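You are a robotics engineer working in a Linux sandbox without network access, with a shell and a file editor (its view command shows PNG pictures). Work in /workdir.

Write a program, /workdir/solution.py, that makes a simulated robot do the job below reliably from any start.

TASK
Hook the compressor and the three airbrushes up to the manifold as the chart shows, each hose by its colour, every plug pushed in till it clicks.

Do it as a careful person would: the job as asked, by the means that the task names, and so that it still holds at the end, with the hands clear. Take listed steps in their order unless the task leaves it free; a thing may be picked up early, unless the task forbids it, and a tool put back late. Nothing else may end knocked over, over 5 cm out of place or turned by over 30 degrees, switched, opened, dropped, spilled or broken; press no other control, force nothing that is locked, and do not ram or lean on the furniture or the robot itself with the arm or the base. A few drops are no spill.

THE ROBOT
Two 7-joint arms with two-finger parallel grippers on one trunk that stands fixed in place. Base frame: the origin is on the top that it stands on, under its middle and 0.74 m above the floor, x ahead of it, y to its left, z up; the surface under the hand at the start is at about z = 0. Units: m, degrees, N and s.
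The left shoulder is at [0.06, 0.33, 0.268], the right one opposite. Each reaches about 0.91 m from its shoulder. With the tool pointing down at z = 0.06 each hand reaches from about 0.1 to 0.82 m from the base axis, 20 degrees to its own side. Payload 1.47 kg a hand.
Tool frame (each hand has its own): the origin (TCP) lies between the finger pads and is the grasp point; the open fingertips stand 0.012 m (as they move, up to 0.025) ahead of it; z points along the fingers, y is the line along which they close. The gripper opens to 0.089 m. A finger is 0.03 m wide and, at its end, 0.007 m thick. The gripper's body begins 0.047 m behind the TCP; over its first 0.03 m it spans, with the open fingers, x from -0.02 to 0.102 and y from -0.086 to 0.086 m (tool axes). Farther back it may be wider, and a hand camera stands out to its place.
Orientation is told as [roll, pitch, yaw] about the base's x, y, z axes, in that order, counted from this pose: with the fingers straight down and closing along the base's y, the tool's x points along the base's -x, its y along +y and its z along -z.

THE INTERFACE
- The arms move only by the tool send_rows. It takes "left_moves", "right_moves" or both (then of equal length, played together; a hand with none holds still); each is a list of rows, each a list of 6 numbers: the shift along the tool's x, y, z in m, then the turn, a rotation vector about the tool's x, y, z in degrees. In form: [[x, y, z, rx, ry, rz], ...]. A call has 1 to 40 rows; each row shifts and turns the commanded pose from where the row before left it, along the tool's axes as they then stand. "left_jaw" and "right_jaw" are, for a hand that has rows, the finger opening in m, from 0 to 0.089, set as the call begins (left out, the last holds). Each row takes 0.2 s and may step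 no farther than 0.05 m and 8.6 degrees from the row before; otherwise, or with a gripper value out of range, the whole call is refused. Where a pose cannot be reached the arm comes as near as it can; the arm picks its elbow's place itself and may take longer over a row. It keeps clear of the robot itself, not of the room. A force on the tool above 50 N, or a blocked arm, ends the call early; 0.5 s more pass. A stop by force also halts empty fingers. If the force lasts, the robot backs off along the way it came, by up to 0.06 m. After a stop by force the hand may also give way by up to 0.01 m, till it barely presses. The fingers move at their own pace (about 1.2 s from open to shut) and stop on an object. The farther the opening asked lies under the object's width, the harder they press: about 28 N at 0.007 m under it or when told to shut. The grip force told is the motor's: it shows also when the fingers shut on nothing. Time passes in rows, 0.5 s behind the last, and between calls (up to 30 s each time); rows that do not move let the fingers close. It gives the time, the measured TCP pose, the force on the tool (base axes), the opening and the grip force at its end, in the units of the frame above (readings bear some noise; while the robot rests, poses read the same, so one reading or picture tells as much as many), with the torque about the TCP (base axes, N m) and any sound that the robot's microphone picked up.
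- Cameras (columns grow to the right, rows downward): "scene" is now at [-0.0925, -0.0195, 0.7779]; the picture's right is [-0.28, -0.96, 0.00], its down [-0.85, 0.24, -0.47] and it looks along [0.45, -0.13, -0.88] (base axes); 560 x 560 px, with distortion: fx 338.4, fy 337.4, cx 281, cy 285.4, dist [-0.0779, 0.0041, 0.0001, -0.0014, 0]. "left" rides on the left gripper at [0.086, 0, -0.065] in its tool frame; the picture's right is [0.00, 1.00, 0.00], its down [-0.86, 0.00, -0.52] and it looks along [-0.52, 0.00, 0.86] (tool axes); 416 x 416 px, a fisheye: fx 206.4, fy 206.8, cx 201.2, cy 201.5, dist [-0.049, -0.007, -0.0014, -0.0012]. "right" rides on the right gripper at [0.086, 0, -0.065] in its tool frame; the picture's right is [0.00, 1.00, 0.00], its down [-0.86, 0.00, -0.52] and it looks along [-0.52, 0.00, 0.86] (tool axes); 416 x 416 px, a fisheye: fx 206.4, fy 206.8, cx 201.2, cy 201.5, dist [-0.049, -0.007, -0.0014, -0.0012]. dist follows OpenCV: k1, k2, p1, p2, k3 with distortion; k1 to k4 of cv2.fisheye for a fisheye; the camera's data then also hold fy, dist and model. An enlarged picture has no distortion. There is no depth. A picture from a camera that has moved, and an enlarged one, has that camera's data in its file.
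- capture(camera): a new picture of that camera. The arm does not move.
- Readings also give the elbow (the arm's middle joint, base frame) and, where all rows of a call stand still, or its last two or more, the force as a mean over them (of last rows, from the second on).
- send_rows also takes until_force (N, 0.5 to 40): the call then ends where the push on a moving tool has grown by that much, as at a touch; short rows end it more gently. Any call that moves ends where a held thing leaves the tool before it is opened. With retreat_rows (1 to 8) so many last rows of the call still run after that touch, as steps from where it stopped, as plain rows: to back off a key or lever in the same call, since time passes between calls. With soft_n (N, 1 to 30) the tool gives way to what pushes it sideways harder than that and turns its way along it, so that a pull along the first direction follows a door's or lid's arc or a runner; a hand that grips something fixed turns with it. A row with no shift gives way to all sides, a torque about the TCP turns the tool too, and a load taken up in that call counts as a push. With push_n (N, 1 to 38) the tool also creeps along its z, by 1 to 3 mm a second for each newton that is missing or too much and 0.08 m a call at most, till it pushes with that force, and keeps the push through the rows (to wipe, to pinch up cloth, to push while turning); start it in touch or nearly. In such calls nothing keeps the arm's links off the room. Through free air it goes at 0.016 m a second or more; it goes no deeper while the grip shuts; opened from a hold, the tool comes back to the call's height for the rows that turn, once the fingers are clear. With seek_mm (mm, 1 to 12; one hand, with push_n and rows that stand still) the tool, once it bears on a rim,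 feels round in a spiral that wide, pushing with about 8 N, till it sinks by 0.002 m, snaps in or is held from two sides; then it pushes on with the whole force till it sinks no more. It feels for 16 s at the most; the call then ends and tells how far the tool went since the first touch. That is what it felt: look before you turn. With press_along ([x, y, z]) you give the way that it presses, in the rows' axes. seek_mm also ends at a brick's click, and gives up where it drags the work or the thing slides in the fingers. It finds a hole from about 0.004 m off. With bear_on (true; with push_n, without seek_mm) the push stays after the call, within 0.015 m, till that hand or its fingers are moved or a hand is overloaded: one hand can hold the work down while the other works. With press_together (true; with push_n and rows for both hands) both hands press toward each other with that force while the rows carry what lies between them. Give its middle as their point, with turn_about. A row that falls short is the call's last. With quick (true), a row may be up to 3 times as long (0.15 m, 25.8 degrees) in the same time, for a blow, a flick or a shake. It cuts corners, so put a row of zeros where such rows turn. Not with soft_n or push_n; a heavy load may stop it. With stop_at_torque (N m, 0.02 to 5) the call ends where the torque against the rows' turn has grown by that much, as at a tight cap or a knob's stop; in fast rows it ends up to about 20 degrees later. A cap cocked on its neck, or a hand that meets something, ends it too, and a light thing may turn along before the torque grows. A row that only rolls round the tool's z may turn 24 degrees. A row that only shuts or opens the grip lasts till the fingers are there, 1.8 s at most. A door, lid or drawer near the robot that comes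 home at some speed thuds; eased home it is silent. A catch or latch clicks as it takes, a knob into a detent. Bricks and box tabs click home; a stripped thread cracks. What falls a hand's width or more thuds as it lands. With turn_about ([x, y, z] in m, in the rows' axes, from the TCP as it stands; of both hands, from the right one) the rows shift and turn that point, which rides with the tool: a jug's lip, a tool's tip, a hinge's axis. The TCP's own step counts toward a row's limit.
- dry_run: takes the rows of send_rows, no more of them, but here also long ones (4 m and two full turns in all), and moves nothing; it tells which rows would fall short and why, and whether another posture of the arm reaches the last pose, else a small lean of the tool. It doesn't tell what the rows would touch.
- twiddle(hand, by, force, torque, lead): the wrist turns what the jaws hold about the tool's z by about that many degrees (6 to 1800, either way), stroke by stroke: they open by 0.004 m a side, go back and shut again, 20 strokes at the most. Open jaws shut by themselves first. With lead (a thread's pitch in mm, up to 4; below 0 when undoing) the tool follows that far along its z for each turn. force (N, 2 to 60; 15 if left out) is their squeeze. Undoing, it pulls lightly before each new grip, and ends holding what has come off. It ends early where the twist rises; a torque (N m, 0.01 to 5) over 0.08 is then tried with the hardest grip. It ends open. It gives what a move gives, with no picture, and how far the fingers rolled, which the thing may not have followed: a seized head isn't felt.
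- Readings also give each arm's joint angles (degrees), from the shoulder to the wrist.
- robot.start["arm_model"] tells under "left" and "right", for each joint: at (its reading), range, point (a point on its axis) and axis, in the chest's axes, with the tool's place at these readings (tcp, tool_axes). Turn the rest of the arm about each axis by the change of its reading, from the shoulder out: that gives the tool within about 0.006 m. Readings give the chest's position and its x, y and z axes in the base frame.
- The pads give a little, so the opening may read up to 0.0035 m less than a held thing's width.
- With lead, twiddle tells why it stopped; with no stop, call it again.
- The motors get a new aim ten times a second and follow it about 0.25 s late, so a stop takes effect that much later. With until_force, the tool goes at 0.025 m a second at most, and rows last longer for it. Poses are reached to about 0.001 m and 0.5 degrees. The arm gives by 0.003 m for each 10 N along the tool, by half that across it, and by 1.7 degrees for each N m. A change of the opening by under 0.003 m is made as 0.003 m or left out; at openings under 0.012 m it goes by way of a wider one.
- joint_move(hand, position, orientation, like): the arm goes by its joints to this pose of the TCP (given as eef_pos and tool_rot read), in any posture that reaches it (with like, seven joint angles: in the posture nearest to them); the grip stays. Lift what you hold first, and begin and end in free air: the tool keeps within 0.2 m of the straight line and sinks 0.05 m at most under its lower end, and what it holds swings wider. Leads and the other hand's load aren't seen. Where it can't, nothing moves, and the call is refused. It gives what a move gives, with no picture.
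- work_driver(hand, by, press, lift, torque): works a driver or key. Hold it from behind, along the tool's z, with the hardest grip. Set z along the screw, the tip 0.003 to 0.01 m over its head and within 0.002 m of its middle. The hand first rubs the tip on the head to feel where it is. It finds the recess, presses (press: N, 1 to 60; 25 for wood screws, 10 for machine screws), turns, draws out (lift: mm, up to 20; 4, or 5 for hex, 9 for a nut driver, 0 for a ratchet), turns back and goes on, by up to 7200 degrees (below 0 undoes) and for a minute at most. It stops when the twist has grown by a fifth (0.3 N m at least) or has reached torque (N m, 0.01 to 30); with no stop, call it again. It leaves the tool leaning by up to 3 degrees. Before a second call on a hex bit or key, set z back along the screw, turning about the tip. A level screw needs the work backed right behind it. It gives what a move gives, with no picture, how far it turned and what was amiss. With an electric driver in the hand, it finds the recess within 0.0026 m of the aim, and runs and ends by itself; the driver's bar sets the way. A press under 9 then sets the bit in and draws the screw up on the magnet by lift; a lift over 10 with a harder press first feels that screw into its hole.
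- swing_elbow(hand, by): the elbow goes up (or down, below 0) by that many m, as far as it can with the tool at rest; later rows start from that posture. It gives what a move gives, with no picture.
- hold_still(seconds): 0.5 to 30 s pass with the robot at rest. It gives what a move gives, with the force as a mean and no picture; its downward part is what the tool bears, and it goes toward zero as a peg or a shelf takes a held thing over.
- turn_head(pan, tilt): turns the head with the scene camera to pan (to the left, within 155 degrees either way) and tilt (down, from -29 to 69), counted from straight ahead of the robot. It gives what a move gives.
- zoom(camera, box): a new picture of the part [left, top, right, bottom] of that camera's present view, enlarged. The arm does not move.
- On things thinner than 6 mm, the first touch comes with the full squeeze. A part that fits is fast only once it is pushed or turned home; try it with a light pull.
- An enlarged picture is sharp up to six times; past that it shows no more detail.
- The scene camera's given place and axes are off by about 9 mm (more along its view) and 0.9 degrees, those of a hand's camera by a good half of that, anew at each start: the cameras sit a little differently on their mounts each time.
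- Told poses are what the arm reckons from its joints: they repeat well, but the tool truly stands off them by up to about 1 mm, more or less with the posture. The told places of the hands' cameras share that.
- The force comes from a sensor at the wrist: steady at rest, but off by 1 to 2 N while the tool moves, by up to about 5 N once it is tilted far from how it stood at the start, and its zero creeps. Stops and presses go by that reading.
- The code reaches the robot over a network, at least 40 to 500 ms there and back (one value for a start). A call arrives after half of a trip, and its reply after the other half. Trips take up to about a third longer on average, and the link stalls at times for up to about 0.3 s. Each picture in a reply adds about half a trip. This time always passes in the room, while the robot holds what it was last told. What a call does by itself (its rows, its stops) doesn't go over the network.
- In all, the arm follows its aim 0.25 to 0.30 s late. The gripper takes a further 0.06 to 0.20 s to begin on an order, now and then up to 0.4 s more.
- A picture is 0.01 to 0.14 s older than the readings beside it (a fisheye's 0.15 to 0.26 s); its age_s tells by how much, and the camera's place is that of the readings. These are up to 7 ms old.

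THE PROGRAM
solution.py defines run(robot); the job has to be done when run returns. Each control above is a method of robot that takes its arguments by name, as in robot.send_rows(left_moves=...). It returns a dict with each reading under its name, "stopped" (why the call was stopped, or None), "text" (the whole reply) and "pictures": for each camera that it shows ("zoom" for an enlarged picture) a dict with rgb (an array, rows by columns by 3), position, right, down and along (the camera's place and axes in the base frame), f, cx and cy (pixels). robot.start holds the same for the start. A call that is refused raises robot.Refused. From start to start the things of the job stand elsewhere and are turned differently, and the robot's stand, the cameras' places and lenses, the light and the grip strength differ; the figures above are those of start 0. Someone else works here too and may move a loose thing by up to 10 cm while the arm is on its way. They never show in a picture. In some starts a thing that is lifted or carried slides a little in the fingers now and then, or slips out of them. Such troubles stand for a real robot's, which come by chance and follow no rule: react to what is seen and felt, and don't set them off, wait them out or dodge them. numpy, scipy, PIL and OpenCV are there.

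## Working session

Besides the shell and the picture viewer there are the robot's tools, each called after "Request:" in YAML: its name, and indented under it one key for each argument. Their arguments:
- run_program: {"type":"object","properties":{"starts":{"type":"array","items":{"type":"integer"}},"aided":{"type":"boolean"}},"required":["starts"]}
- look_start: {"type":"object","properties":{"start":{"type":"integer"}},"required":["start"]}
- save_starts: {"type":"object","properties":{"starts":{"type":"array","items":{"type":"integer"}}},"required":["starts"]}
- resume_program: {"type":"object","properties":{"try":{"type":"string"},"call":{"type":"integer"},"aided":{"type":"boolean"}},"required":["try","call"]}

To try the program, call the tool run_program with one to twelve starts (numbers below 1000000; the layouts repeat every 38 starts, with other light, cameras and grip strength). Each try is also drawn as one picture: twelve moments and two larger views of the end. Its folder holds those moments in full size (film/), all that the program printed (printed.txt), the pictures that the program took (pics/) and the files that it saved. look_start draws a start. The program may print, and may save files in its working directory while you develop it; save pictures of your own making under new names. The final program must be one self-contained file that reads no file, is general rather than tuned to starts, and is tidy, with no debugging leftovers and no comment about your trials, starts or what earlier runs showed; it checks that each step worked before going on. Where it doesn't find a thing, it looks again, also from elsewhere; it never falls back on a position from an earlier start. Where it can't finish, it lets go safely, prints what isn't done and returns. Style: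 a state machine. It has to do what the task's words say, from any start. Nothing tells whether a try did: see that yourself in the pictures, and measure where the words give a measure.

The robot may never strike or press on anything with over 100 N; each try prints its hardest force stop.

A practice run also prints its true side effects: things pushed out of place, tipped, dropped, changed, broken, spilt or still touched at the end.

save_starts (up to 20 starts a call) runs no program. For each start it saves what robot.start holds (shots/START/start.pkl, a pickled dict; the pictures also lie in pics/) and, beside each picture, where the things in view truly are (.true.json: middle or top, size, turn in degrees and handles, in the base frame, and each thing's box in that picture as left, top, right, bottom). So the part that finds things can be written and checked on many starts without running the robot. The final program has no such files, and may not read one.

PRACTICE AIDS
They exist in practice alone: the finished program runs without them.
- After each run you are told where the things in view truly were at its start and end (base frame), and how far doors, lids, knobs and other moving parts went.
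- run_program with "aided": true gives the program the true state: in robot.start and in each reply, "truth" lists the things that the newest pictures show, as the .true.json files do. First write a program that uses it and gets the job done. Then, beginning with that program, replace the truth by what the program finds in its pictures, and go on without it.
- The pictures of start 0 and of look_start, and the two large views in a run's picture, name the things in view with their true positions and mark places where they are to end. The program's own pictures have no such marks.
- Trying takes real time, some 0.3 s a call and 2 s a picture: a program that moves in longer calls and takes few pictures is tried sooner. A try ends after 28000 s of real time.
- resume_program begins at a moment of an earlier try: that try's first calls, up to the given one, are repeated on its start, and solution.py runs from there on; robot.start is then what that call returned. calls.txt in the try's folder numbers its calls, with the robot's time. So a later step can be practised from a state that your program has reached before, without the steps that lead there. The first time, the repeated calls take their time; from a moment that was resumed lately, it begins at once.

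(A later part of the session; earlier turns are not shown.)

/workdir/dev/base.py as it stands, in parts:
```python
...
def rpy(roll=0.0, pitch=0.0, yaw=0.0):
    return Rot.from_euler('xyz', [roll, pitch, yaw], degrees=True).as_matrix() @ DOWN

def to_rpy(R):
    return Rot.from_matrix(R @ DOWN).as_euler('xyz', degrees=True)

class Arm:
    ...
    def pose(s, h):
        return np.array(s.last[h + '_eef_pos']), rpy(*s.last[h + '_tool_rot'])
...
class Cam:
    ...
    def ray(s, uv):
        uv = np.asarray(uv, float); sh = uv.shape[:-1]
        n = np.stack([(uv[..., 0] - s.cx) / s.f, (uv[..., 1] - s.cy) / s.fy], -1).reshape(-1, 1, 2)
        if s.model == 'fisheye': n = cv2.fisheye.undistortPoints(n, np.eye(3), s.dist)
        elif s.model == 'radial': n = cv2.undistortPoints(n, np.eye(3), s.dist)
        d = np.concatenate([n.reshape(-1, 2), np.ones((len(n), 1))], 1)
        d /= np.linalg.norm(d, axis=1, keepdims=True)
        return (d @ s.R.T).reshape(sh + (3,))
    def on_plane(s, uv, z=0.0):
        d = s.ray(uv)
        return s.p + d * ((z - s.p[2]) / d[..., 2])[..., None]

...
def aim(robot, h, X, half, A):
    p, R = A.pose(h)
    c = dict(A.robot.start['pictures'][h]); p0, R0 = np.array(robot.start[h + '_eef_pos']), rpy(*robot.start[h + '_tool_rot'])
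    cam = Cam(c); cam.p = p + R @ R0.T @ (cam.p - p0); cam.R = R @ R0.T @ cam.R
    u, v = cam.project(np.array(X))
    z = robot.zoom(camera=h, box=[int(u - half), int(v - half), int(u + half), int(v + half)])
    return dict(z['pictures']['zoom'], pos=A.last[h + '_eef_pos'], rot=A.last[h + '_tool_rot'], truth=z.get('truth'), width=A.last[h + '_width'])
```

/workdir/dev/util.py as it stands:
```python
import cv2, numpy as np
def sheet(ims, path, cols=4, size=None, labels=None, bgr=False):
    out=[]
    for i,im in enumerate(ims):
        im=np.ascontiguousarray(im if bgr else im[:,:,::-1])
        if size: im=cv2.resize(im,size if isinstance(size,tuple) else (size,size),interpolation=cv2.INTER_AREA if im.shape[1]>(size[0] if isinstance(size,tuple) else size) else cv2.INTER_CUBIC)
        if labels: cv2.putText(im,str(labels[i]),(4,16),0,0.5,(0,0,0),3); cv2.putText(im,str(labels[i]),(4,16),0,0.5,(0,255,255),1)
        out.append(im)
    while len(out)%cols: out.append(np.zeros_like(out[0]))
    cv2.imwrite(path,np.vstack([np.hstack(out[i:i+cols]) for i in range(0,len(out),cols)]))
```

View /workdir/v/a.png

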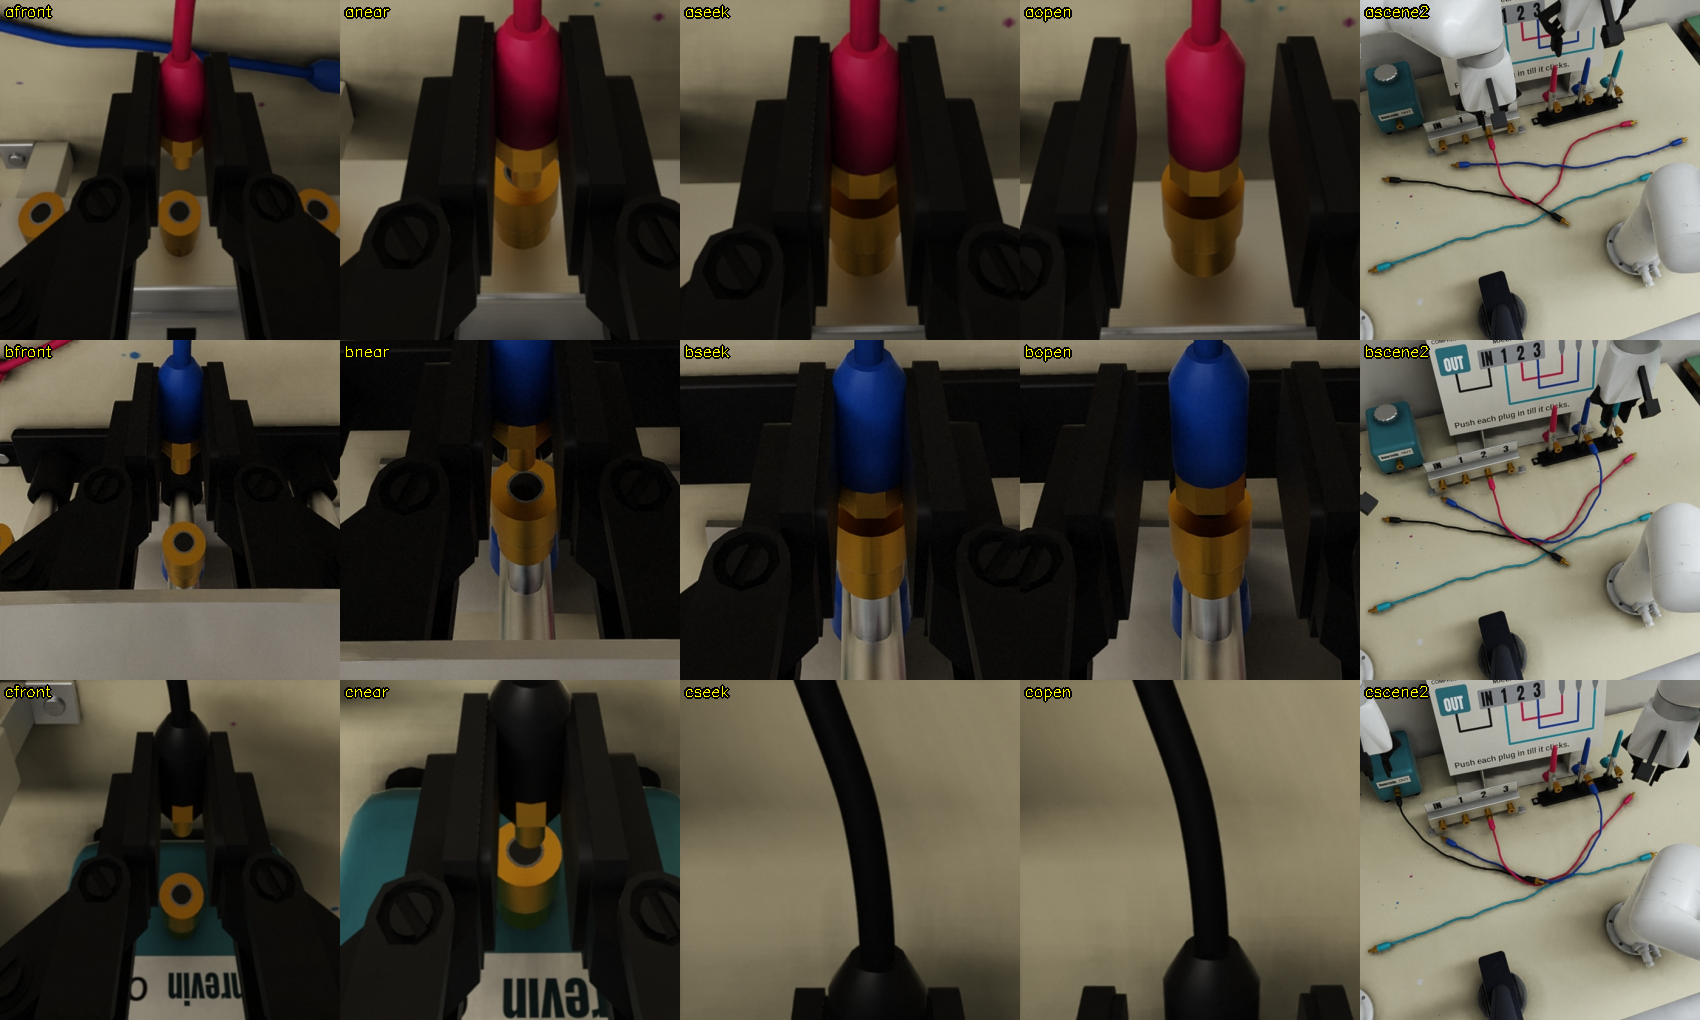

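```bash
cd /workdir; grep "^seek" runs/006_start0/printed.txt | sed 's/.*since the first touch//' | cut -c1-400; python3 -c "
import pickle
P=pickle.load(open('runs/006_start0/P.pkl','rb'))
for k in ['ashut','afront','anear','atouch','aseek','aopen','bshut','bfront','bseek','bopen','cfront','ctouch','cseek','copen']:
    print(k,P[k]['pos'],[(t['name'][:6],t['centre'],t.get('yaw'),t.get('tilt')) for t in P[k]['truth'] if ('plug' in t['name'] and t['centre'][2]>0.02) or 'compr' in t['name']])
"
```

```text
: [0.0108, -0.0007, -0.0029] | stopped in row 10 (left hand): it sank and bears again, or is held from two sides; the commanded pose is now the measured one
: [0.011, -0.0002, 0.005] | stopped in row 10 (right hand): it sank and bears again, or is held from two sides; the commanded pose is now the measured one
: [0.0558, 0.0002, -0.0036] | stopped in row 10 (left hand): it sank and bears again, or is held from two sides; the commanded pose is now the measured one
ashut [0.3003, 0.1633, 0.0263] []
afront [0.3496, -0.0853, 0.0781] [('pink h', [0.357, -0.085, 0.059], -90.0, 90)]
anear [0.3877, -0.0846, 0.0794] [('pink h', [0.395, -0.084, 0.06], -90.0, 90)]
atouch [0.3926, -0.0839, 0.0787] [('pink h', [0.4, -0.084, 0.06], -90.0, 90)]
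aseek [0.4032, -0.0852, 0.0754] [('pink h', [0.409, -0.085, 0.056], -98.0, 87), ('bench ', [0.621, 0.13, 0.061], -90.0, 0)]
aopen [0.4031, -0.0853, 0.0752] [('pink h', [0.409, -0.084, 0.055], -93.0, 89), ('bench ', [0.621, 0.13, 0.061], -90.0, 0)]
bshut [0.2912, -0.5685, 0.0258] [('pink h', [0.409, -0.084, 0.055], -93.0, 89), ('bench ', [0.621, 0.13, 0.061], -90.0, 0)]
bfront [0.3497, -0.3553, 0.1088] [('pink h', [0.409, -0.084, 0.055], -92.0, 90), ('blue h', [0.355, -0.355, 0.09], 89.0, 90)]
bseek [0.4055, -0.3548, 0.1128] [('pink h', [0.409, -0.084, 0.055], -92.0, 90), ('blue h', [0.41, -0.355, 0.094], 83.0, 87)]
bopen [0.4054, -0.3548, 0.1127] [('pink h', [0.409, -0.084, 0.055], -91.0, 90), ('blue h', [0.41, -0.355, 0.093], 89.0, 90)]
cfront [0.4507, 0.1295, 0.078] [('black ', [0.451, 0.13, 0.059], -90.0, 90), ('pink h', [0.409, -0.084, 0.055], -91.0, 90), ('blue h', [0.41, -0.355, 0.093], 90.0, 90), ('bench ', [0.621, 0.13, 0.061], -90.0, 0)]
ctouch [0.5006, 0.1302, 0.0793] [('black ', [0.501, 0.13, 0.06], -90.0, 90), ('pink h', [0.409, -0.084, 0.055], -91.0, 90), ('blue h', [0.41, -0.355, 0.093], 90.0, 90), ('bench ', [0.621, 0.13, 0.061], -90.0, 0)]
cseek [0.5567, 0.13, 0.0745] [('black ', [0.554, 0.131, 0.056], -99.0, 87), ('pink h', [0.409, -0.084, 0.055], -90.0, 90), ('blue h', [0.41, -0.355, 0.093], 91.0, 90), ('bench ', [0.664, 0.13, 0.061], -90.0, 0)]
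copen [0.5567, 0.13, 0.0744] [('black ', [0.554, 0.131, 0.055], -93.0, 89), ('pink h', [0.409, -0.084, 0.055], -90.0, 90), ('blue h', [0.41, -0.355, 0.093], 91.0, 90), ('bench ', [0.664, 0.13, 0.061], -90.0, 0)]
```

```bash
cd /workdir; cat > dev/explore5.py <<'EOF'
import pickle, time
def run(robot):
    A = Arm(robot); P = {}
    def go(h, way, tag, **kw):
        r = A.go(h, way, **kw); return r
    def log(tag, r, h):
        extra = [l for l in r['text'].split('\n') if not l.startswith(('left_', 'right_', 'chest', 'head', 'clock', 'left joints', 'right joints', 'stops so', 'hardest'))]
        print(tag, r['clock'], r[h + '_eef_pos'], r[h + '_tool_rot'], r.get(h + '_mean force', r[h + '_force']), r[h + '_torque'], str(extra)[:150])
    def job(n, h, c, yaw, S):
        c = np.array(c); S = np.array(S)
        d = np.array([math.cos(math.radians(yaw)), math.sin(math.radians(yaw)), 0])
        R = rpy(0, 0, yaw); g = c - 0.005 * d
        go(h, [((g[0], g[1], 0.2), R), ((g[0], g[1], 0.04), R)], 'above', jaw=0.03)
        go(h, [((g[0], g[1], 0.026), R)], 'touch', step=0.007)
        go(h, [((g[0], g[1], 0.026), R)], 'shut', jaw=0.0, hold=2)
        go(h, [((g[0], g[1], 0.08), R)], 'lift')
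        R = rpy()
        go(h, [(S + [-0.06, 0, 0.019], R), (S + [-0.036, 0, 0.019], R)], 'front', step=0.03)
        log('near', A.last, h)
        P[n + 'near'] = aim(robot, h, S + [-0.01, 0, 0], 40, A)
        t = [t for t in P[n + 'near']['truth'] if 'plug' in t['name'] and np.linalg.norm(np.array(t['centre']) - S) < 0.05]
        print([(x['centre'], x['yaw'], x['tilt']) for x in t])
        for i in range(30):
            r = robot.send_rows(**{h + '_moves': [[-0.001, 0, 0, 0, 0, 0]] * (3 if i < 2 else 1)}); A.last = r
            log(i, r, h)
            if r[h + '_force'][0] < -36 or r['stopped'] or 'click' in r['text']: break
        P[n + 'seek'] = aim(robot, h, S + [-0.01, 0, 0], 40, A)
        print([(x['centre'], x['yaw'], x['tilt']) for x in P[n + 'seek']['truth'] if 'compr' in x['name'] or 'plug' in x['name'] and np.linalg.norm(np.array(x['centre']) - S) < 0.05], list(r.keys()))
        for i in range(6):
            r = robot.send_rows(**{h + '_moves': [[0.002, 0, 0, 0, 0, 0]]}); A.last = r
            log('pull', r, h)
            if r[h + '_force'][0] > 3: break
        p, R = A.pose(h)
        go(h, [(p, R)], 'open', jaw=0.03, hold=1)
        P[n + 'open'] = aim(robot, h, S + [-0.01, 0, 0], 40, A)
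        go(h, [(p + [0, 0, 0.04], R), (p + [-0.05, 0, 0.15], R)], 'away')
        pickle.dump(P, open('P.pkl', 'wb'))
    job('a', 'left', (0.299, 0.171, 0.007), 97, (0.425, -0.085, 0.055))
    job('c', 'left', (0.404, 0.192, 0.007), 73, (0.526, 0.13, 0.055))
EOF
cat dev/base.py dev/explore5.py > solution.py
```

```text
(no output)
```

Request:
run_program:
  starts: [0]
  aided: true

```text
start 0: the program ran to its end; ended at 90 s after 92 calls; force stops 0; side effects: none; picture: runs/007_start0/film.png
truly, at the start (base frame, m): black airbrush hose middle [0.306, -0.003, 0.006]; black hose plug middle [0.404, 0.192, 0.007], turned -17.0 degrees; black hose plug middle [0.151, -0.157, 0.008], turned -64.0 degrees; pink airbrush hose middle [0.333, -0.123, 0.004]; pink hose plug middle [0.299, 0.171, 0.007], turned 7.0 degrees; pink hose plug middle [0.369, -0.417, 0.007], turned 2.0 degrees; blue airbrush hose middle [0.327, -0.283, 0.005]; blue hose plug middle [0.395, 0.005, 0.007], turned -9.0 degrees; blue hose plug middle [0.291, -0.575, 0.007], turned 6.0 degrees; teal airbrush hose middle [0.202, -0.104, 0.003]; teal hose plug middle [0.185, 0.239, 0.007], turned 3.0 degrees; teal hose plug middle [0.219, -0.447, 0.007], turned 3.0 degrees; pink airbrush middle [0.468, -0.27, 0.103], turned -90.0 degrees; blue airbrush middle [0.468, -0.355, 0.103], turned -90.0 degrees; hook-up chart middle [0.608, -0.23, 0.188], turned -93.0 degrees; teal airbrush middle [0.468, -0.44, 0.103], turned -90.0 degrees
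truly, at the end (base frame, m): black airbrush hose middle [0.348, 0.004, 0.026]; black hose plug middle [0.516, 0.13, 0.055], turned -88.0 degrees; black hose plug middle [0.208, -0.168, 0.013], turned -46.0 degrees; pink airbrush hose middle [0.317, -0.224, 0.013]; pink hose plug middle [0.41, -0.085, 0.055], turned -90.0 degrees; pink hose plug middle [0.395, -0.474, 0.007], turned 6.0 degrees; blue airbrush hose middle [0.317, -0.281, 0.005]; blue hose plug middle [0.396, 0.004, 0.007], turned -17.0 degrees; blue hose plug middle [0.291, -0.575, 0.007], turned 6.0 degrees; teal airbrush hose middle [0.207, -0.104, 0.003]; teal hose plug middle [0.185, 0.239, 0.007], turned 3.0 degrees; teal hose plug middle [0.219, -0.446, 0.007], turned 3.0 degrees; bench compressor middle [0.624, 0.13, 0.061], turned -90.0 degrees; pink airbrush middle [0.468, -0.27, 0.103], turned -90.0 degrees; blue airbrush middle [0.468, -0.355, 0.103], turned -90.0 degrees; hook-up chart middle [0.608, -0.23, 0.188], turned -93.0 degrees
0.01, 0.1, 0.02] []
14 68.6 [0.507, 0.1299, 0.0735] [0.4, 0.2, 0.0] [-7.3, 0.3, 1.2] [-0.02, 0.04, 0.03] []
15 69.4 [0.5072, 0.1299, 0.0735] [0.4, 0.2, 0.0] [-8.4, 0.7, 3.0] [-0.01, 0.03, 0.03] []
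16 70.2 [0.5075, 0.1298, 0.0735] [0.4, 0.3, 0.0] [-10.7, 1.3, 4.3] [0.03, 0.01, 0.05] []
17 71.1 [0.508, 0.1299, 0.0734] [0.4, 0.4, -0.1] [-13.0, 1.1, 5.4] [0.0, 0.03, 0.05] []
18 71.9 [0.508, 0.1299, 0.0734] [0.5, 0.4, -0.1] [-13.6, 1.1, 5.7] [0.02, 0.05, 0.04] []
19 72.7 [0.5084, 0.1299, 0.0735] [0.5, 0.5, -0.1] [-15.3, 1.8, 6.7] [0.02, 0.05, 0.07] []
20 73.5 [0.5088, 0.1297, 0.0733] [0.6, 0.6, -0.1] [-17.0, 2.5, 7.8] [0.03, 0.1, 0.08] []
21 74.4 [0.5092, 0.1298, 0.0733] [0.6, 0.7, -0.2] [-19.1, 1.8, 8.7] [0.05, 0.13, 0.07] []
22 75.2 [0.5092, 0.1298, 0.0733] [0.6, 0.7, -0.2] [-19.8, 2.0, 8.9] [0.04, 0.13, 0.07] []
23 76.0 [0.5093, 0.1296, 0.0736] [0.6, 0.8, -0.1] [-21.4, 2.8, 9.7] [0.02, 0.15, 0.08] []
24 76.9 [0.5097, 0.1296, 0.0736] [0.7, 0.9, -0.1] [-23.6, 3.6, 10.7] [0.04, 0.17, 0.1] []
25 77.7 [0.5098, 0.1296, 0.0736] [0.7, 1.0, -0.1] [-24.6, 3.7, 11.2] [0.05, 0.17, 0.11] []
26 78.5 [0.513, 0.1294, 0.0733] [0.6, 0.7, -0.1] [-20.6, 1.9, 8.3] [-0.03, 0.08, 0.11] []
27 79.3 [0.513, 0.1294, 0.0734] [0.6, 0.7, -0.1] [-22.8, 3.5, 10.0] [-0.05, 0.07, 0.1] []
28 80.2 [0.513, 0.1294, 0.0734] [0.6, 0.8, -0.2] [-25.5, 3.1, 11.0] [-0.06, 0.04, 0.13] []
29 81.0 [0.5151, 0.1291, 0.0733] [0.6, 0.8, -0.1] [-22.1, 2.0, 9.7] [-0.01, 0.09, 0.12] []
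[([0.516, 0.13, 0.055], -91.0, 90), ([0.624, 0.13, 0.061], -90.0, 0)] ['stopped', 'text', 'clock', 'left_eef_pos', 'left_tool_rot', 'left_force', 'left_torque', 'left_width', 'left_grasp_force', 'left_joint angles', 'left_elbow', 'right_eef_pos', 'right_tool_rot', 'right_force', 'right_torque', 'right_width', 'right_grasp_force', 'right_joint angles', 'right_elbow', "left joints allow a turn about the tool's z of", 'chest position', 'chest axes', 'head pan, tilt', 'truth', 'pictures']
pull 81.9 [0.5151, 0.1291, 0.0733] [0.6, 0.7, -0.1] [-16.7, 0.9, 5.8] [0.01, 0.13, 0.09] []
pull 82.8 [0.515, 0.1292, 0.0732] [0.5, 0.5, -0.1] [-12.2, -0.6, 3.3] [-0.01, 0.12, 0.07] []
pull 83.6 [0.515, 0.1292, 0.0732] [0.4, 0.4, -0.1] [-7.6, -0.8, 0.8] [-0.03, 0.11, 0.04] []
pull 84.4 [0.5149, 0.1292, 0.0731] [0.3, 0.2, -0.1] [-5.4, -0.3, 0.0] [-0.05, 0.1, 0.01] []
pull 85.3 [0.5149, 0.1293, 0.073] [0.2, 0.0, -0.1] [-0.6, -2.2, -2.7] [-0.07, 0.09, -0.02] []
pull 86.1 [0.5148, 0.1293, 0.073] [0.1, -0.2, 0.0] [4.5, -2.9, -5.1] [-0.1, 0.04, -0.04] []
```

```bash
cd /workdir; cat runs/007_start0/printed.txt | cut -c1-420 | head -45
```

```text
near 10.9 [0.3892, -0.0849, 0.0746] [-0.4, 0.0, 0.2] [-0.5, 0.4, -0.7] [-0.04, -0.08, -0.01] []
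[([0.395, -0.084, 0.056], -89.0, 90)]
0 12.2 [0.3928, -0.0854, 0.0744] [-0.4, -0.1, 0.3] [-0.2, 0.1, -0.5] [0.0, -0.02, 0.0] []
1 13.5 [0.3953, -0.0849, 0.0744] [-0.4, -0.1, 0.3] [0.0, 0.1, -0.5] [0.01, 0.0, 0.0] []
2 14.3 [0.3958, -0.0852, 0.0748] [-0.4, 0.0, 0.2] [-0.5, -0.1, -1.1] [-0.02, 0.06, -0.02] []
3 15.1 [0.3967, -0.0849, 0.0741] [-0.5, 0.1, 0.2] [-2.3, -0.9, -2.4] [-0.02, 0.09, -0.03] []
4 15.9 [0.3977, -0.0853, 0.0737] [-0.4, 0.2, 0.2] [-2.8, 0.0, -3.0] [0.0, 0.09, -0.01] []
5 16.8 [0.3982, -0.0853, 0.0736] [-0.4, 0.2, 0.2] [-4.1, -0.3, -2.2] [0.01, 0.08, -0.01] []
6 17.6 [0.3981, -0.0853, 0.0737] [-0.4, 0.2, 0.1] [-4.7, -0.1, -1.8] [0.01, 0.08, -0.01] []
7 18.4 [0.3986, -0.0853, 0.0737] [-0.3, 0.3, 0.2] [-6.5, 1.1, -0.7] [0.04, 0.1, 0.03] []
8 19.3 [0.399, -0.0853, 0.0739] [-0.3, 0.3, 0.2] [-7.7, 2.1, 0.1] [0.03, 0.1, 0.05] []
9 20.2 [0.399, -0.0853, 0.074] [-0.2, 0.3, 0.2] [-8.3, 2.3, 0.3] [0.04, 0.09, 0.05] []
10 21.0 [0.3994, -0.0852, 0.074] [-0.2, 0.4, -0.1] [-9.4, 1.7, 0.5] [0.04, 0.12, 0.04] []
11 21.9 [0.3998, -0.0854, 0.0738] [-0.1, 0.4, -0.1] [-10.8, 2.5, 1.3] [0.03, 0.13, 0.06] []
12 22.7 [0.4028, -0.0854, 0.0737] [-0.2, 0.3, -0.1] [-8.4, 2.2, 0.9] [0.03, 0.07, 0.05] []
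13 23.5 [0.4028, -0.0854, 0.0737] [-0.2, 0.3, -0.1] [-8.1, 2.1, 0.5] [0.01, 0.09, 0.04] []
14 24.4 [0.4029, -0.0853, 0.0738] [-0.1, 0.4, -0.2] [-11.3, 2.9, 1.7] [0.0, 0.1, 0.06] []
15 25.2 [0.4029, -0.0853, 0.0738] [-0.1, 0.4, -0.2] [-11.4, 2.8, 1.8] [0.01, 0.09, 0.06] []
16 26.0 [0.4032, -0.0854, 0.0738] [0.0, 0.5, -0.1] [-13.4, 4.2, 2.8] [0.02, 0.1, 0.09] []
17 26.8 [0.4034, -0.0855, 0.074] [0.1, 0.6, -0.1] [-14.8, 5.3, 3.7] [0.05, 0.12, 0.12] []
18 27.6 [0.4037, -0.0854, 0.0741] [0.1, 0.7, -0.2] [-16.5, 5.0, 4.0] [0.06, 0.15, 0.11] []
19 28.5 [0.4039, -0.0855, 0.0741] [0.1, 0.7, -0.2] [-18.3, 6.1, 4.8] [0.08, 0.17, 0.15] []
20 29.3 [0.4039, -0.0855, 0.0741] [0.1, 0.7, -0.2] [-18.7, 6.4, 5.1] [0.07, 0.16, 0.15] []
21 30.1 [0.4041, -0.0854, 0.074] [0.2, 0.8, -0.2] [-20.2, 7.4, 5.8] [0.1, 0.17, 0.18] []
22 31.0 [0.4043, -0.0854, 0.0741] [0.2, 0.9, -0.3] [-22.0, 7.2, 6.2] [0.11, 0.19, 0.17] []
23 31.8 [0.4046, -0.0854, 0.0741] [0.3, 0.9, -0.2] [-23.5, 8.1, 6.9] [0.12, 0.19, 0.2] []
24 32.6 [0.4046, -0.0854, 0.0741] [0.3, 1.0, -0.2] [-23.9, 8.3, 7.1] [0.12, 0.2, 0.21] []
25 33.5 [0.4051, -0.0856, 0.074] [0.4, 1.0, -0.2] [-25.6, 9.5, 7.9] [0.11, 0.2, 0.24] []
26 34.3 [0.4052, -0.0855, 0.074] [0.4, 1.1, -0.3] [-27.0, 8.8, 8.2] [0.13, 0.23, 0.22] []
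27 35.1 [0.4056, -0.0856, 0.074] [0.4, 1.2, -0.3] [-28.0, 9.4, 8.8] [0.15, 0.22, 0.24] []
28 35.9 [0.4057, -0.0855, 0.074] [0.5, 1.3, -0.3] [-30.4, 10.8, 9.9] [0.16, 0.23, 0.27] []
29 36.8 [0.4057, -0.0856, 0.0739] [0.5, 1.3, -0.3] [-30.3, 10.7, 10.0] [0.18, 0.23, 0.27] []
[([0.41, -0.085, 0.055], -93.0, 89), ([0.621, 0.13, 0.061], -90.0, 0)] ['stopped', 'text', 'clock', 'left_eef_pos', 'left_tool_rot', 'left_force', 'left_torque', 'left_width', 'left_grasp_force', 'left_joint angles', 'left_elbow', 'right_eef_pos', 'right_tool_rot', 'right_force', 'right_torque', 'right_width', 'right_grasp_force', 'right_joint angles', 'right_elbow', "left joints allow a turn about the tool's z of", 
pull 37.7 [0.4057, -0.0855, 0.0739] [0.5, 1.2, -0.3] [-28.7, 9.7, 9.1] [0.15, 0.23, 0.25] []
pull 38.5 [0.4057, -0.0855, 0.0738] [0.4, 1.1, -0.3] [-25.4, 9.1, 7.9] [0.14, 0.22, 0.23] []
pull 39.3 [0.4056, -0.0855, 0.0738] [0.3, 0.9, -0.2] [-22.1, 7.1, 6.1] [0.11, 0.21, 0.19] []
pull 40.1 [0.4056, -0.0855, 0.0737] [0.2, 0.8, -0.2] [-19.0, 6.5, 4.9] [0.09, 0.17, 0.16] []
pull 41.0 [0.4056, -0.0854, 0.0736] [0.0, 0.7, -0.2] [-15.3, 4.2, 3.1] [0.04, 0.15, 0.1] []
pull 41.8 [0.4055, -0.0854, 0.0736] [-0.1, 0.5, -0.1] [-11.7, 3.1, 1.6] [0.03, 0.14, 0.07] []
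near 55.1 [0.4909, 0.1299, 0.0736] [0.3, -0.1, 0.1] [-0.3, 0.0, -0.5] [-0.05, -0.01, 0.02] []
[([0.492, 0.13, 0.055], -89.0, 90)]
0 56.5 [0.4934, 0.13, 0.0731] [0.3, -0.1, 0.2] [-0.4, -0.1, -0.6] [-0.04, -0.03, 0.02] []
1 57.7 [0.4968, 0.13, 0.0739] [0.3, -0.1, 0.2] [-0.3, -0.3, -0.6] [-0.04, 0.01, 0.03] []
2 58.5 [0.4975, 0.1297, 0.0737] [0.3, -0.1, 0.2] [-0.4, -0.2, -0.5] [-0.05, 0.01, 0.03] []
3 59.3 [0.4988, 0.1303, 0.0734] [0.3, -0.1, 0.2] [-0.3, -0.3, -0.4] [-0.06, 0.02, 0.03] []
```

```bash
cd /workdir; sed -n 46,56p runs/007_start0/printed.txt | cut -c1-220;  python3 -c "
import sys; sys.path.insert(0,'dev')
from util import *; import pickle
P=pickle.load(open('runs/007_start0/P.pkl','rb'))
K=['anear','aseek','aopen','cnear','cseek','copen']
sheet([np.clip(P[k]['rgb']*1.6,0,255).astype('uint8') for k in K],'v/a.png',3,416,K)
"; grep -n send_rows runs/007_start0/calls.txt | sed -n '5,8p;36,38p'
```

```text
4 60.2 [0.4998, 0.1297, 0.0734] [0.3, -0.1, 0.2] [-0.5, -0.5, -0.5] [-0.03, 0.0, 0.03] []
5 61.0 [0.5009, 0.1305, 0.0742] [0.3, -0.1, 0.2] [-0.8, -0.6, -0.6] [-0.04, -0.01, 0.04] []
6 61.8 [0.5012, 0.1298, 0.0736] [0.3, -0.1, 0.2] [-1.1, -0.3, -0.7] [-0.05, 0.01, 0.03] []
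7 62.6 [0.5019, 0.1297, 0.0733] [0.3, -0.1, 0.1] [-2.0, -1.6, -0.8] [-0.05, 0.03, 0.01] []
8 63.5 [0.502, 0.1297, 0.0734] [0.3, 0.0, 0.1] [-2.3, -1.7, -1.5] [-0.07, 0.05, 0.01] []
9 64.3 [0.5028, 0.1298, 0.0732] [0.4, 0.0, 0.1] [-4.0, -0.6, 0.7] [-0.06, 0.03, -0.01] []
10 65.1 [0.5029, 0.1298, 0.0733] [0.4, 0.2, 0.1] [-4.6, -0.8, -0.2] [-0.04, 0.08, -0.01] []
11 66.1 [0.5037, 0.1297, 0.0731] [0.4, 0.1, 0.1] [-6.3, 0.0, 2.1] [-0.02, 0.06, 0.01] []
12 66.9 [0.5047, 0.13, 0.0734] [0.5, 0.2, 0.1] [-8.9, 1.1, 3.5] [0.0, 0.07, 0.04] []
13 67.8 [0.5048, 0.1301, 0.0735] [0.4, 0.4, 0.0] [-10.0, 0.4, 2.7] [-0.01, 0.1, 0.02] []
14 68.6 [0.507, 0.1299, 0.0735] [0.4, 0.2, 0.0] [-7.3, 0.3, 1.2] [-0.02, 0.04, 0.03] []
5:5 10.9 s send_rows
7:7 12.2 s send_rows
8:8 13.5 s send_rows
9:9 14.3 s send_rows
38:38 37.7 s send_rows
39:39 38.5 s send_rows
40:40 39.3 s send_rows
```

View /workdir/v/a.png

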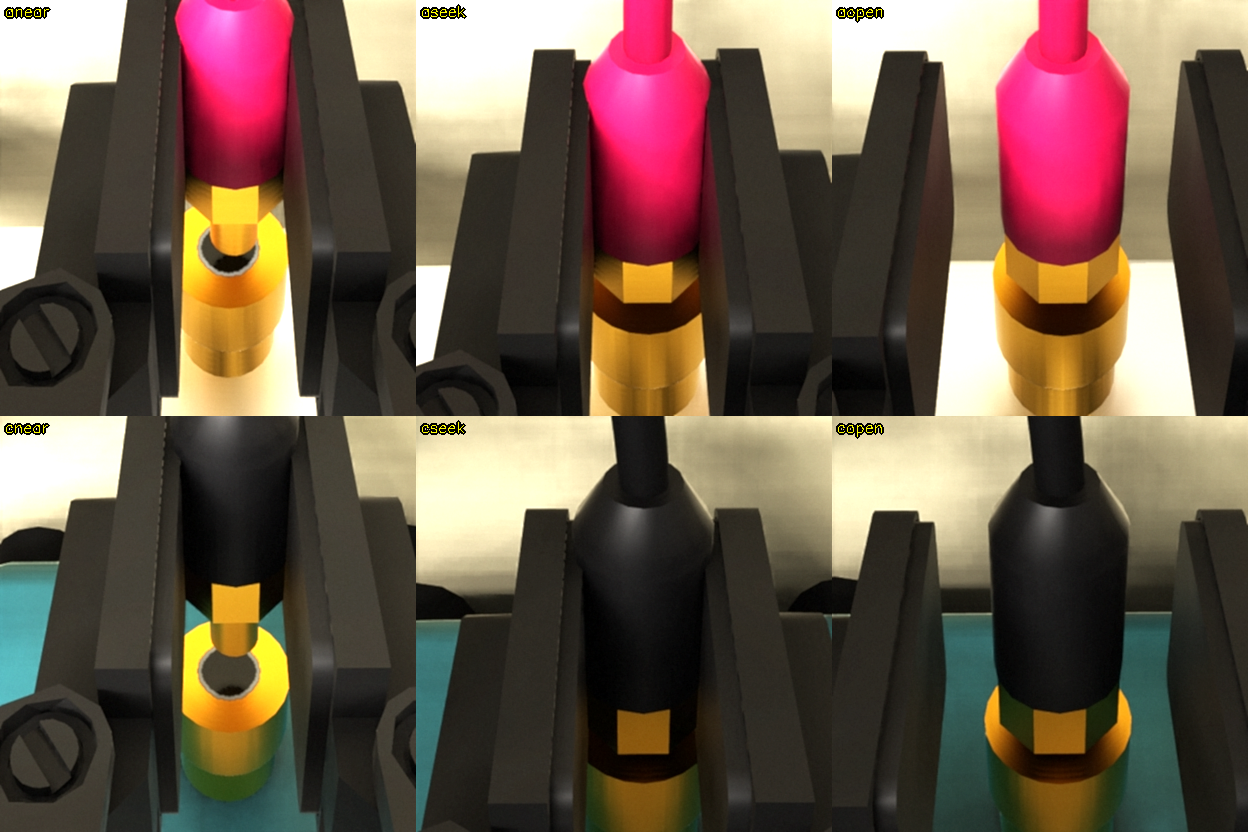

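```bash
cd /workdir; cat > dev/explore6.py <<'EOF'
import pickle, time
def run(robot):
    h = 'left'
    def log(tag, r):
        extra = [l for l in r['text'].split('\n') if not l.startswith(('left_', 'right_', 'chest', 'head pan', 'clock', 'left joints', 'right joints', 'stops so', 'hardest'))]
        print(tag, r['clock'], r[h + '_eef_pos'], r[h + '_tool_rot'], r.get(h + '_mean force', r[h + '_force']), r[h + '_torque'], str(extra)[:250])
    def tr():
        z = robot.zoom(camera=h, box=[160, 190, 240, 270])
        print([(x['centre'], x['yaw'], x['tilt']) for x in z['truth'] if 'pink hose' in x['name']])
    log('s', robot.start)
    for i in range(4):
        r = robot.send_rows(left_moves=[[-0.002, 0.001, -0.001, 0, 0, 0]]); log('push', r)
        if r['left_force'][0] < -41: break
    tr()
    for i in range(22):
        r = robot.send_rows(left_moves=[[0.006 if i < 4 else 0.002, -0.001 if i < 4 else 0, 0.001 if i < 4 else 0, 0, 0, 0]]); log('pull', r)
        if r['left_eef_pos'][0] < 0.392: break
    tr()
    for i in range(1):
        r = robot.send_rows(left_moves=[[-0.002, 0, 0, 0, 0, 0]] * 20, until_force=25); log('again', r)
        r = robot.send_rows(left_moves=[[0, 0, 0, 0, 0, 0]] * 2); log('rest', r)
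    tr()
EOF
cat dev/base.py dev/explore6.py > solution.py
```

```text
(no output)
```

Request:
resume_program:
  try: "007_start0"
  call: 36
  aided: true

```text
start 0: the program ran to its end; ended at 55 s after 21 calls; force stops 0; side effects: air pink hose a is still touched; picture: runs/008_start0/film.png
truly, at the start (base frame, m): black airbrush hose middle [0.306, -0.003, 0.006]; black hose plug middle [0.404, 0.192, 0.007], turned -17.0 degrees; black hose plug middle [0.151, -0.157, 0.008], turned -64.0 degrees; pink airbrush hose middle [0.333, -0.123, 0.004]; pink hose plug middle [0.299, 0.171, 0.007], turned 7.0 degrees; pink hose plug middle [0.369, -0.417, 0.007], turned 2.0 degrees; blue airbrush hose middle [0.327, -0.283, 0.005]; blue hose plug middle [0.395, 0.005, 0.007], turned -9.0 degrees; blue hose plug middle [0.291, -0.575, 0.007], turned 6.0 degrees; teal airbrush hose middle [0.202, -0.104, 0.003]; teal hose plug middle [0.185, 0.239, 0.007], turned 3.0 degrees; teal hose plug middle [0.219, -0.447, 0.007], turned 3.0 degrees; pink airbrush middle [0.468, -0.27, 0.103], turned -90.0 degrees; blue airbrush middle [0.468, -0.355, 0.103], turned -90.0 degrees; hook-up chart middle [0.608, -0.23, 0.188], turned -93.0 degrees; teal airbrush middle [0.468, -0.44, 0.103], turned -90.0 degrees
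truly, at the end (base frame, m): black airbrush hose middle [0.31, -0.013, 0.006]; black hose plug middle [0.405, 0.188, 0.007], turned -19.0 degrees; black hose plug middle [0.179, -0.19, 0.008], turned -56.0 degrees; pink airbrush hose middle [0.318, -0.225, 0.013]; pink hose plug middle [0.409, -0.085, 0.055], turned -89.0 degrees; pink hose plug middle [0.392, -0.473, 0.007], turned 2.0 degrees; blue airbrush hose middle [0.318, -0.281, 0.005]; blue hose plug middle [0.396, 0.005, 0.007], turned -16.0 degrees; blue hose plug middle [0.291, -0.575, 0.007], turned 6.0 degrees; teal airbrush hose middle [0.202, -0.104, 0.003]; teal hose plug middle [0.185, 0.239, 0.007], turned 3.0 degrees; teal hose plug middle [0.219, -0.447, 0.007], turned 3.0 degrees; pink airbrush middle [0.468, -0.27, 0.103], turned -90.0 degrees; hook-up chart middle [0.608, -0.23, 0.188], turned -93.0 degrees; blue airbrush middle [0.468, -0.355, 0.103], turned -90.0 degrees; bench compressor middle [0.621, 0.13, 0.061], turned -90.0 degrees
s 36.8 [0.4057, -0.0855, 0.0741] [0.5, 1.3, -0.3] [-30.3, 10.7, 10.0] [0.18, 0.23, 0.27] []
push 37.6 [0.4098, -0.0854, 0.0737] [0.3, 1.2, -0.4] [-25.9, 6.5, 5.5] [0.09, 0.24, 0.2] ['heard: snap']
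push 38.4 [0.4098, -0.0854, 0.0737] [0.3, 1.2, -0.5] [-28.9, 6.2, 5.1] [0.08, 0.17, 0.25] []
push 39.2 [0.4099, -0.0853, 0.0737] [0.3, 1.3, -0.5] [-29.7, 4.7, 3.3] [0.08, 0.18, 0.26] []
push 40.0 [0.41, -0.0853, 0.0737] [0.3, 1.5, -0.7] [-32.0, 3.0, 1.9] [0.04, 0.24, 0.29] []
[([0.414, -0.085, 0.055], -92.0, 90), ([0.388, -0.47, 0.007], -1.0, 90)]
pull 41.0 [0.41, -0.0852, 0.0737] [0.1, 1.4, -0.6] [-23.8, 2.1, 0.9] [0.0, 0.35, 0.13] []
pull 41.8 [0.4099, -0.0852, 0.0735] [-0.2, 1.0, -0.5] [-14.3, -0.2, -1.7] [-0.02, 0.3, 0.03] []
pull 42.6 [0.4098, -0.0852, 0.0734] [-0.3, 0.6, -0.1] [-6.6, -0.6, -2.5] [-0.03, 0.28, -0.01] []
pull 43.5 [0.4096, -0.0851, 0.0732] [-0.5, 0.2, 0.0] [3.5, -3.6, -6.8] [-0.1, 0.22, -0.11] []
pull 44.3 [0.4094, -0.0852, 0.0731] [-0.6, 0.0, 0.0] [6.8, -4.4, -7.8] [-0.11, 0.14, -0.14] []
pull 45.1 [0.4093, -0.0852, 0.0731] [-0.7, -0.2, 0.1] [10.1, -5.1, -8.8] [-0.12, 0.08, -0.17] []
pull 46.0 [0.4093, -0.0851, 0.073] [-0.7, -0.4, 0.2] [12.3, -6.4, -9.9] [-0.14, 0.05, -0.18] []
pull 46.8 [0.4092, -0.0851, 0.073] [-0.8, -0.5, 0.3] [15.7, -7.1, -11.3] [-0.17, 0.01, -0.2] []
pull 47.6 [0.409, -0.085, 0.073] [-1.0, -0.7, 0.3] [18.9, -9.3, -13.1] [-0.19, -0.02, -0.25] []
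pull 48.5 [0.4065, -0.0849, 0.073] [-0.9, -0.6, 0.3] [17.7, -7.9, -12.6] [-0.19, 0.05, -0.24] []
pull 49.4 [0.3942, -0.0846, 0.0748] [-0.4, -0.2, 0.1] [0.2, 0.4, -0.4] [-0.03, 0.01, -0.01] ['heard: pop']
pull 50.3 [0.3915, -0.0855, 0.0743] [-0.4, -0.2, 0.1] [0.2, 0.3, -0.3] [-0.02, 0.01, -0.02] []
[([0.396, -0.085, 0.056], -88.0, 91), ([0.392, -0.473, 0.007], 2.0, 90)]
again 54.0 [0.4053, -0.0852, 0.0734] [0.2, 0.6, -0.3] [-1.1, 0.1, -2.5] [-0.05, 0.05, -0.01] ["stopped in row 15 (left hand): the force on the tool changed by as much as was asked; the commanded pose now lies on the row's line, as far along as the tool got"]
rest 55.0 [0.4052, -0.0851, 0.0733] [-0.4, 0.4, 0.1] [-0.15, -0.59, -3.07] [-0.05, 0.06, -0.05] []
[([0.409, -0.085, 0.055], -89.0, 91), ([0.392, -0.473, 0.007], 2.0, 90)]
```

```bash
cd /workdir; cat > dev/kin0.py <<'EOF'
import sys; sys.path.insert(0,'dev')
from base import *; import pickle, json, glob
s=pickle.load(open('shots/0/start.pkl','rb'))
def fk(m,q):
    R=np.eye(3); t=np.zeros(3); pts=[]; axs=[]
    for p,a,q0,qi in zip(m['point'],m['axis'],m['at'],q):
        p=np.array(p)+[0,0,0.268]; a=np.array(a)/np.linalg.norm(a)
        pts.append(R@p+t); axs.append(R@a)
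        Q=Rot.from_rotvec(a*np.radians(qi-q0)).as_matrix(); t=t+R@(p-Q@p); R=R@Q
    return np.array(pts),np.array(axs),R@(np.array(m['tcp'])+[0,0,0.268])+t,R@np.array(m['tool_axes']).T
np.set_printoptions(precision=4,suppress=True)
pts,axs,p,R=fk(s['arm_model']['left'],[31.9,-53.1,-29.0,135.4,-22.9,93.8,-168.4]); print(pts,axs,p,to_rpy(R))
for h in ['left','right']:
    pts,axs,p,R=fk(s['arm_model'][h],[0]*7); print(h,pts,axs,p,R)
P=pickle.load(open('runs/004_start0/P.pkl','rb')); cam=Cam(P['scene'])
print('floor line',cam.on_plane(np.array([[80,410],[118,360]])*560/416,-0.74))
print('corner',cam.ray(np.array([[186,10],[195,110]])*560/416), cam.p)
for f in sorted(glob.glob('shots/*/pics/*.true.json')):
    for t in json.load(open(f))['things']:
        if 'compr' in t['name']: T=t
print(T)
EOF
python3 dev/kin0.py
```

```text
[[ 0.06    0.33    0.268 ]
 [ 0.06    0.33    0.268 ]
 [-0.1389  0.4539  0.4439]
 [-0.102   0.4609  0.4807]
 [ 0.2341  0.4205  0.5737]
 [ 0.2341  0.4205  0.5737]
 [ 0.3082  0.4049  0.4765]] [[ 0.      0.     -1.    ]
 [ 0.5285  0.8489  0.    ]
 [ 0.6789 -0.4226 -0.6004]
 [ 0.2151  0.8963 -0.3878]
 [-0.9763  0.2067 -0.0636]
 [ 0.2072  0.9783  0.0006]
 [ 0.0025 -0.0011  1.    ]] [0.3079 0.405  0.3267] [ 0.0618  0.1449 -0.3512]
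left [[ 0.06    0.33    0.268 ]
 [ 0.06    0.33    0.268 ]
 [ 0.06    0.33    0.561 ]
 [ 0.1126  0.33    0.561 ]
 [ 0.0351  0.3301  0.9035]
 [ 0.0351  0.3301  0.9035]
 [-0.0409  0.33    1.0005]] [[ 0.      0.     -1.    ]
 [ 0.0001  1.      0.    ]
 [ 0.      0.     -1.    ]
 [-0.      1.     -0.    ]
 [-0.     -0.0001 -1.    ]
 [-0.      1.     -0.    ]
 [ 0.      0.     -1.    ]] [-0.0408  0.3301  1.1503] [[-1.     -0.0001 -0.    ]
 [ 0.0001 -1.     -0.    ]
 [-0.     -0.      1.    ]]
right [[ 0.06   -0.33    0.268 ]
 [ 0.06   -0.33    0.268 ]
 [ 0.0601 -0.33    0.561 ]
 [ 0.1125 -0.33    0.561 ]
 [ 0.0351 -0.33    0.9035]
 [ 0.0351 -0.33    0.9035]
 [-0.0409 -0.33    1.0005]] [[ 0.      0.      1.    ]
 [ 0.0001  1.      0.    ]
 [ 0.0001 -0.      1.    ]
 [-0.      1.      0.    ]
 [-0.     -0.0001  1.    ]
 [-0.0001  1.     -0.    ]
 [-0.     -0.      1.    ]] [-0.0409 -0.33    1.1503] [[-1.      0.0001 -0.    ]
 [-0.0001 -1.     -0.    ]
 [-0.     -0.      1.    ]]
floor line [[-0.4184  0.5943 -0.74  ]
 [-0.1353  0.5857 -0.74  ]]
corner [[ 0.8163  0.5536 -0.165 ]
 [ 0.7415  0.4863 -0.4622]] [-0.0861  0.0425  0.7944]
{'name': 'bench compressor', 'centre': [0.607, 0.19, 0.061], 'size': [0.12, 0.19, 0.122], 'yaw': -119.0, 'tilt': 0, 'foot_top_z': [0.0, 0.122], 'box': [118, 231, 186, 298]}
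```

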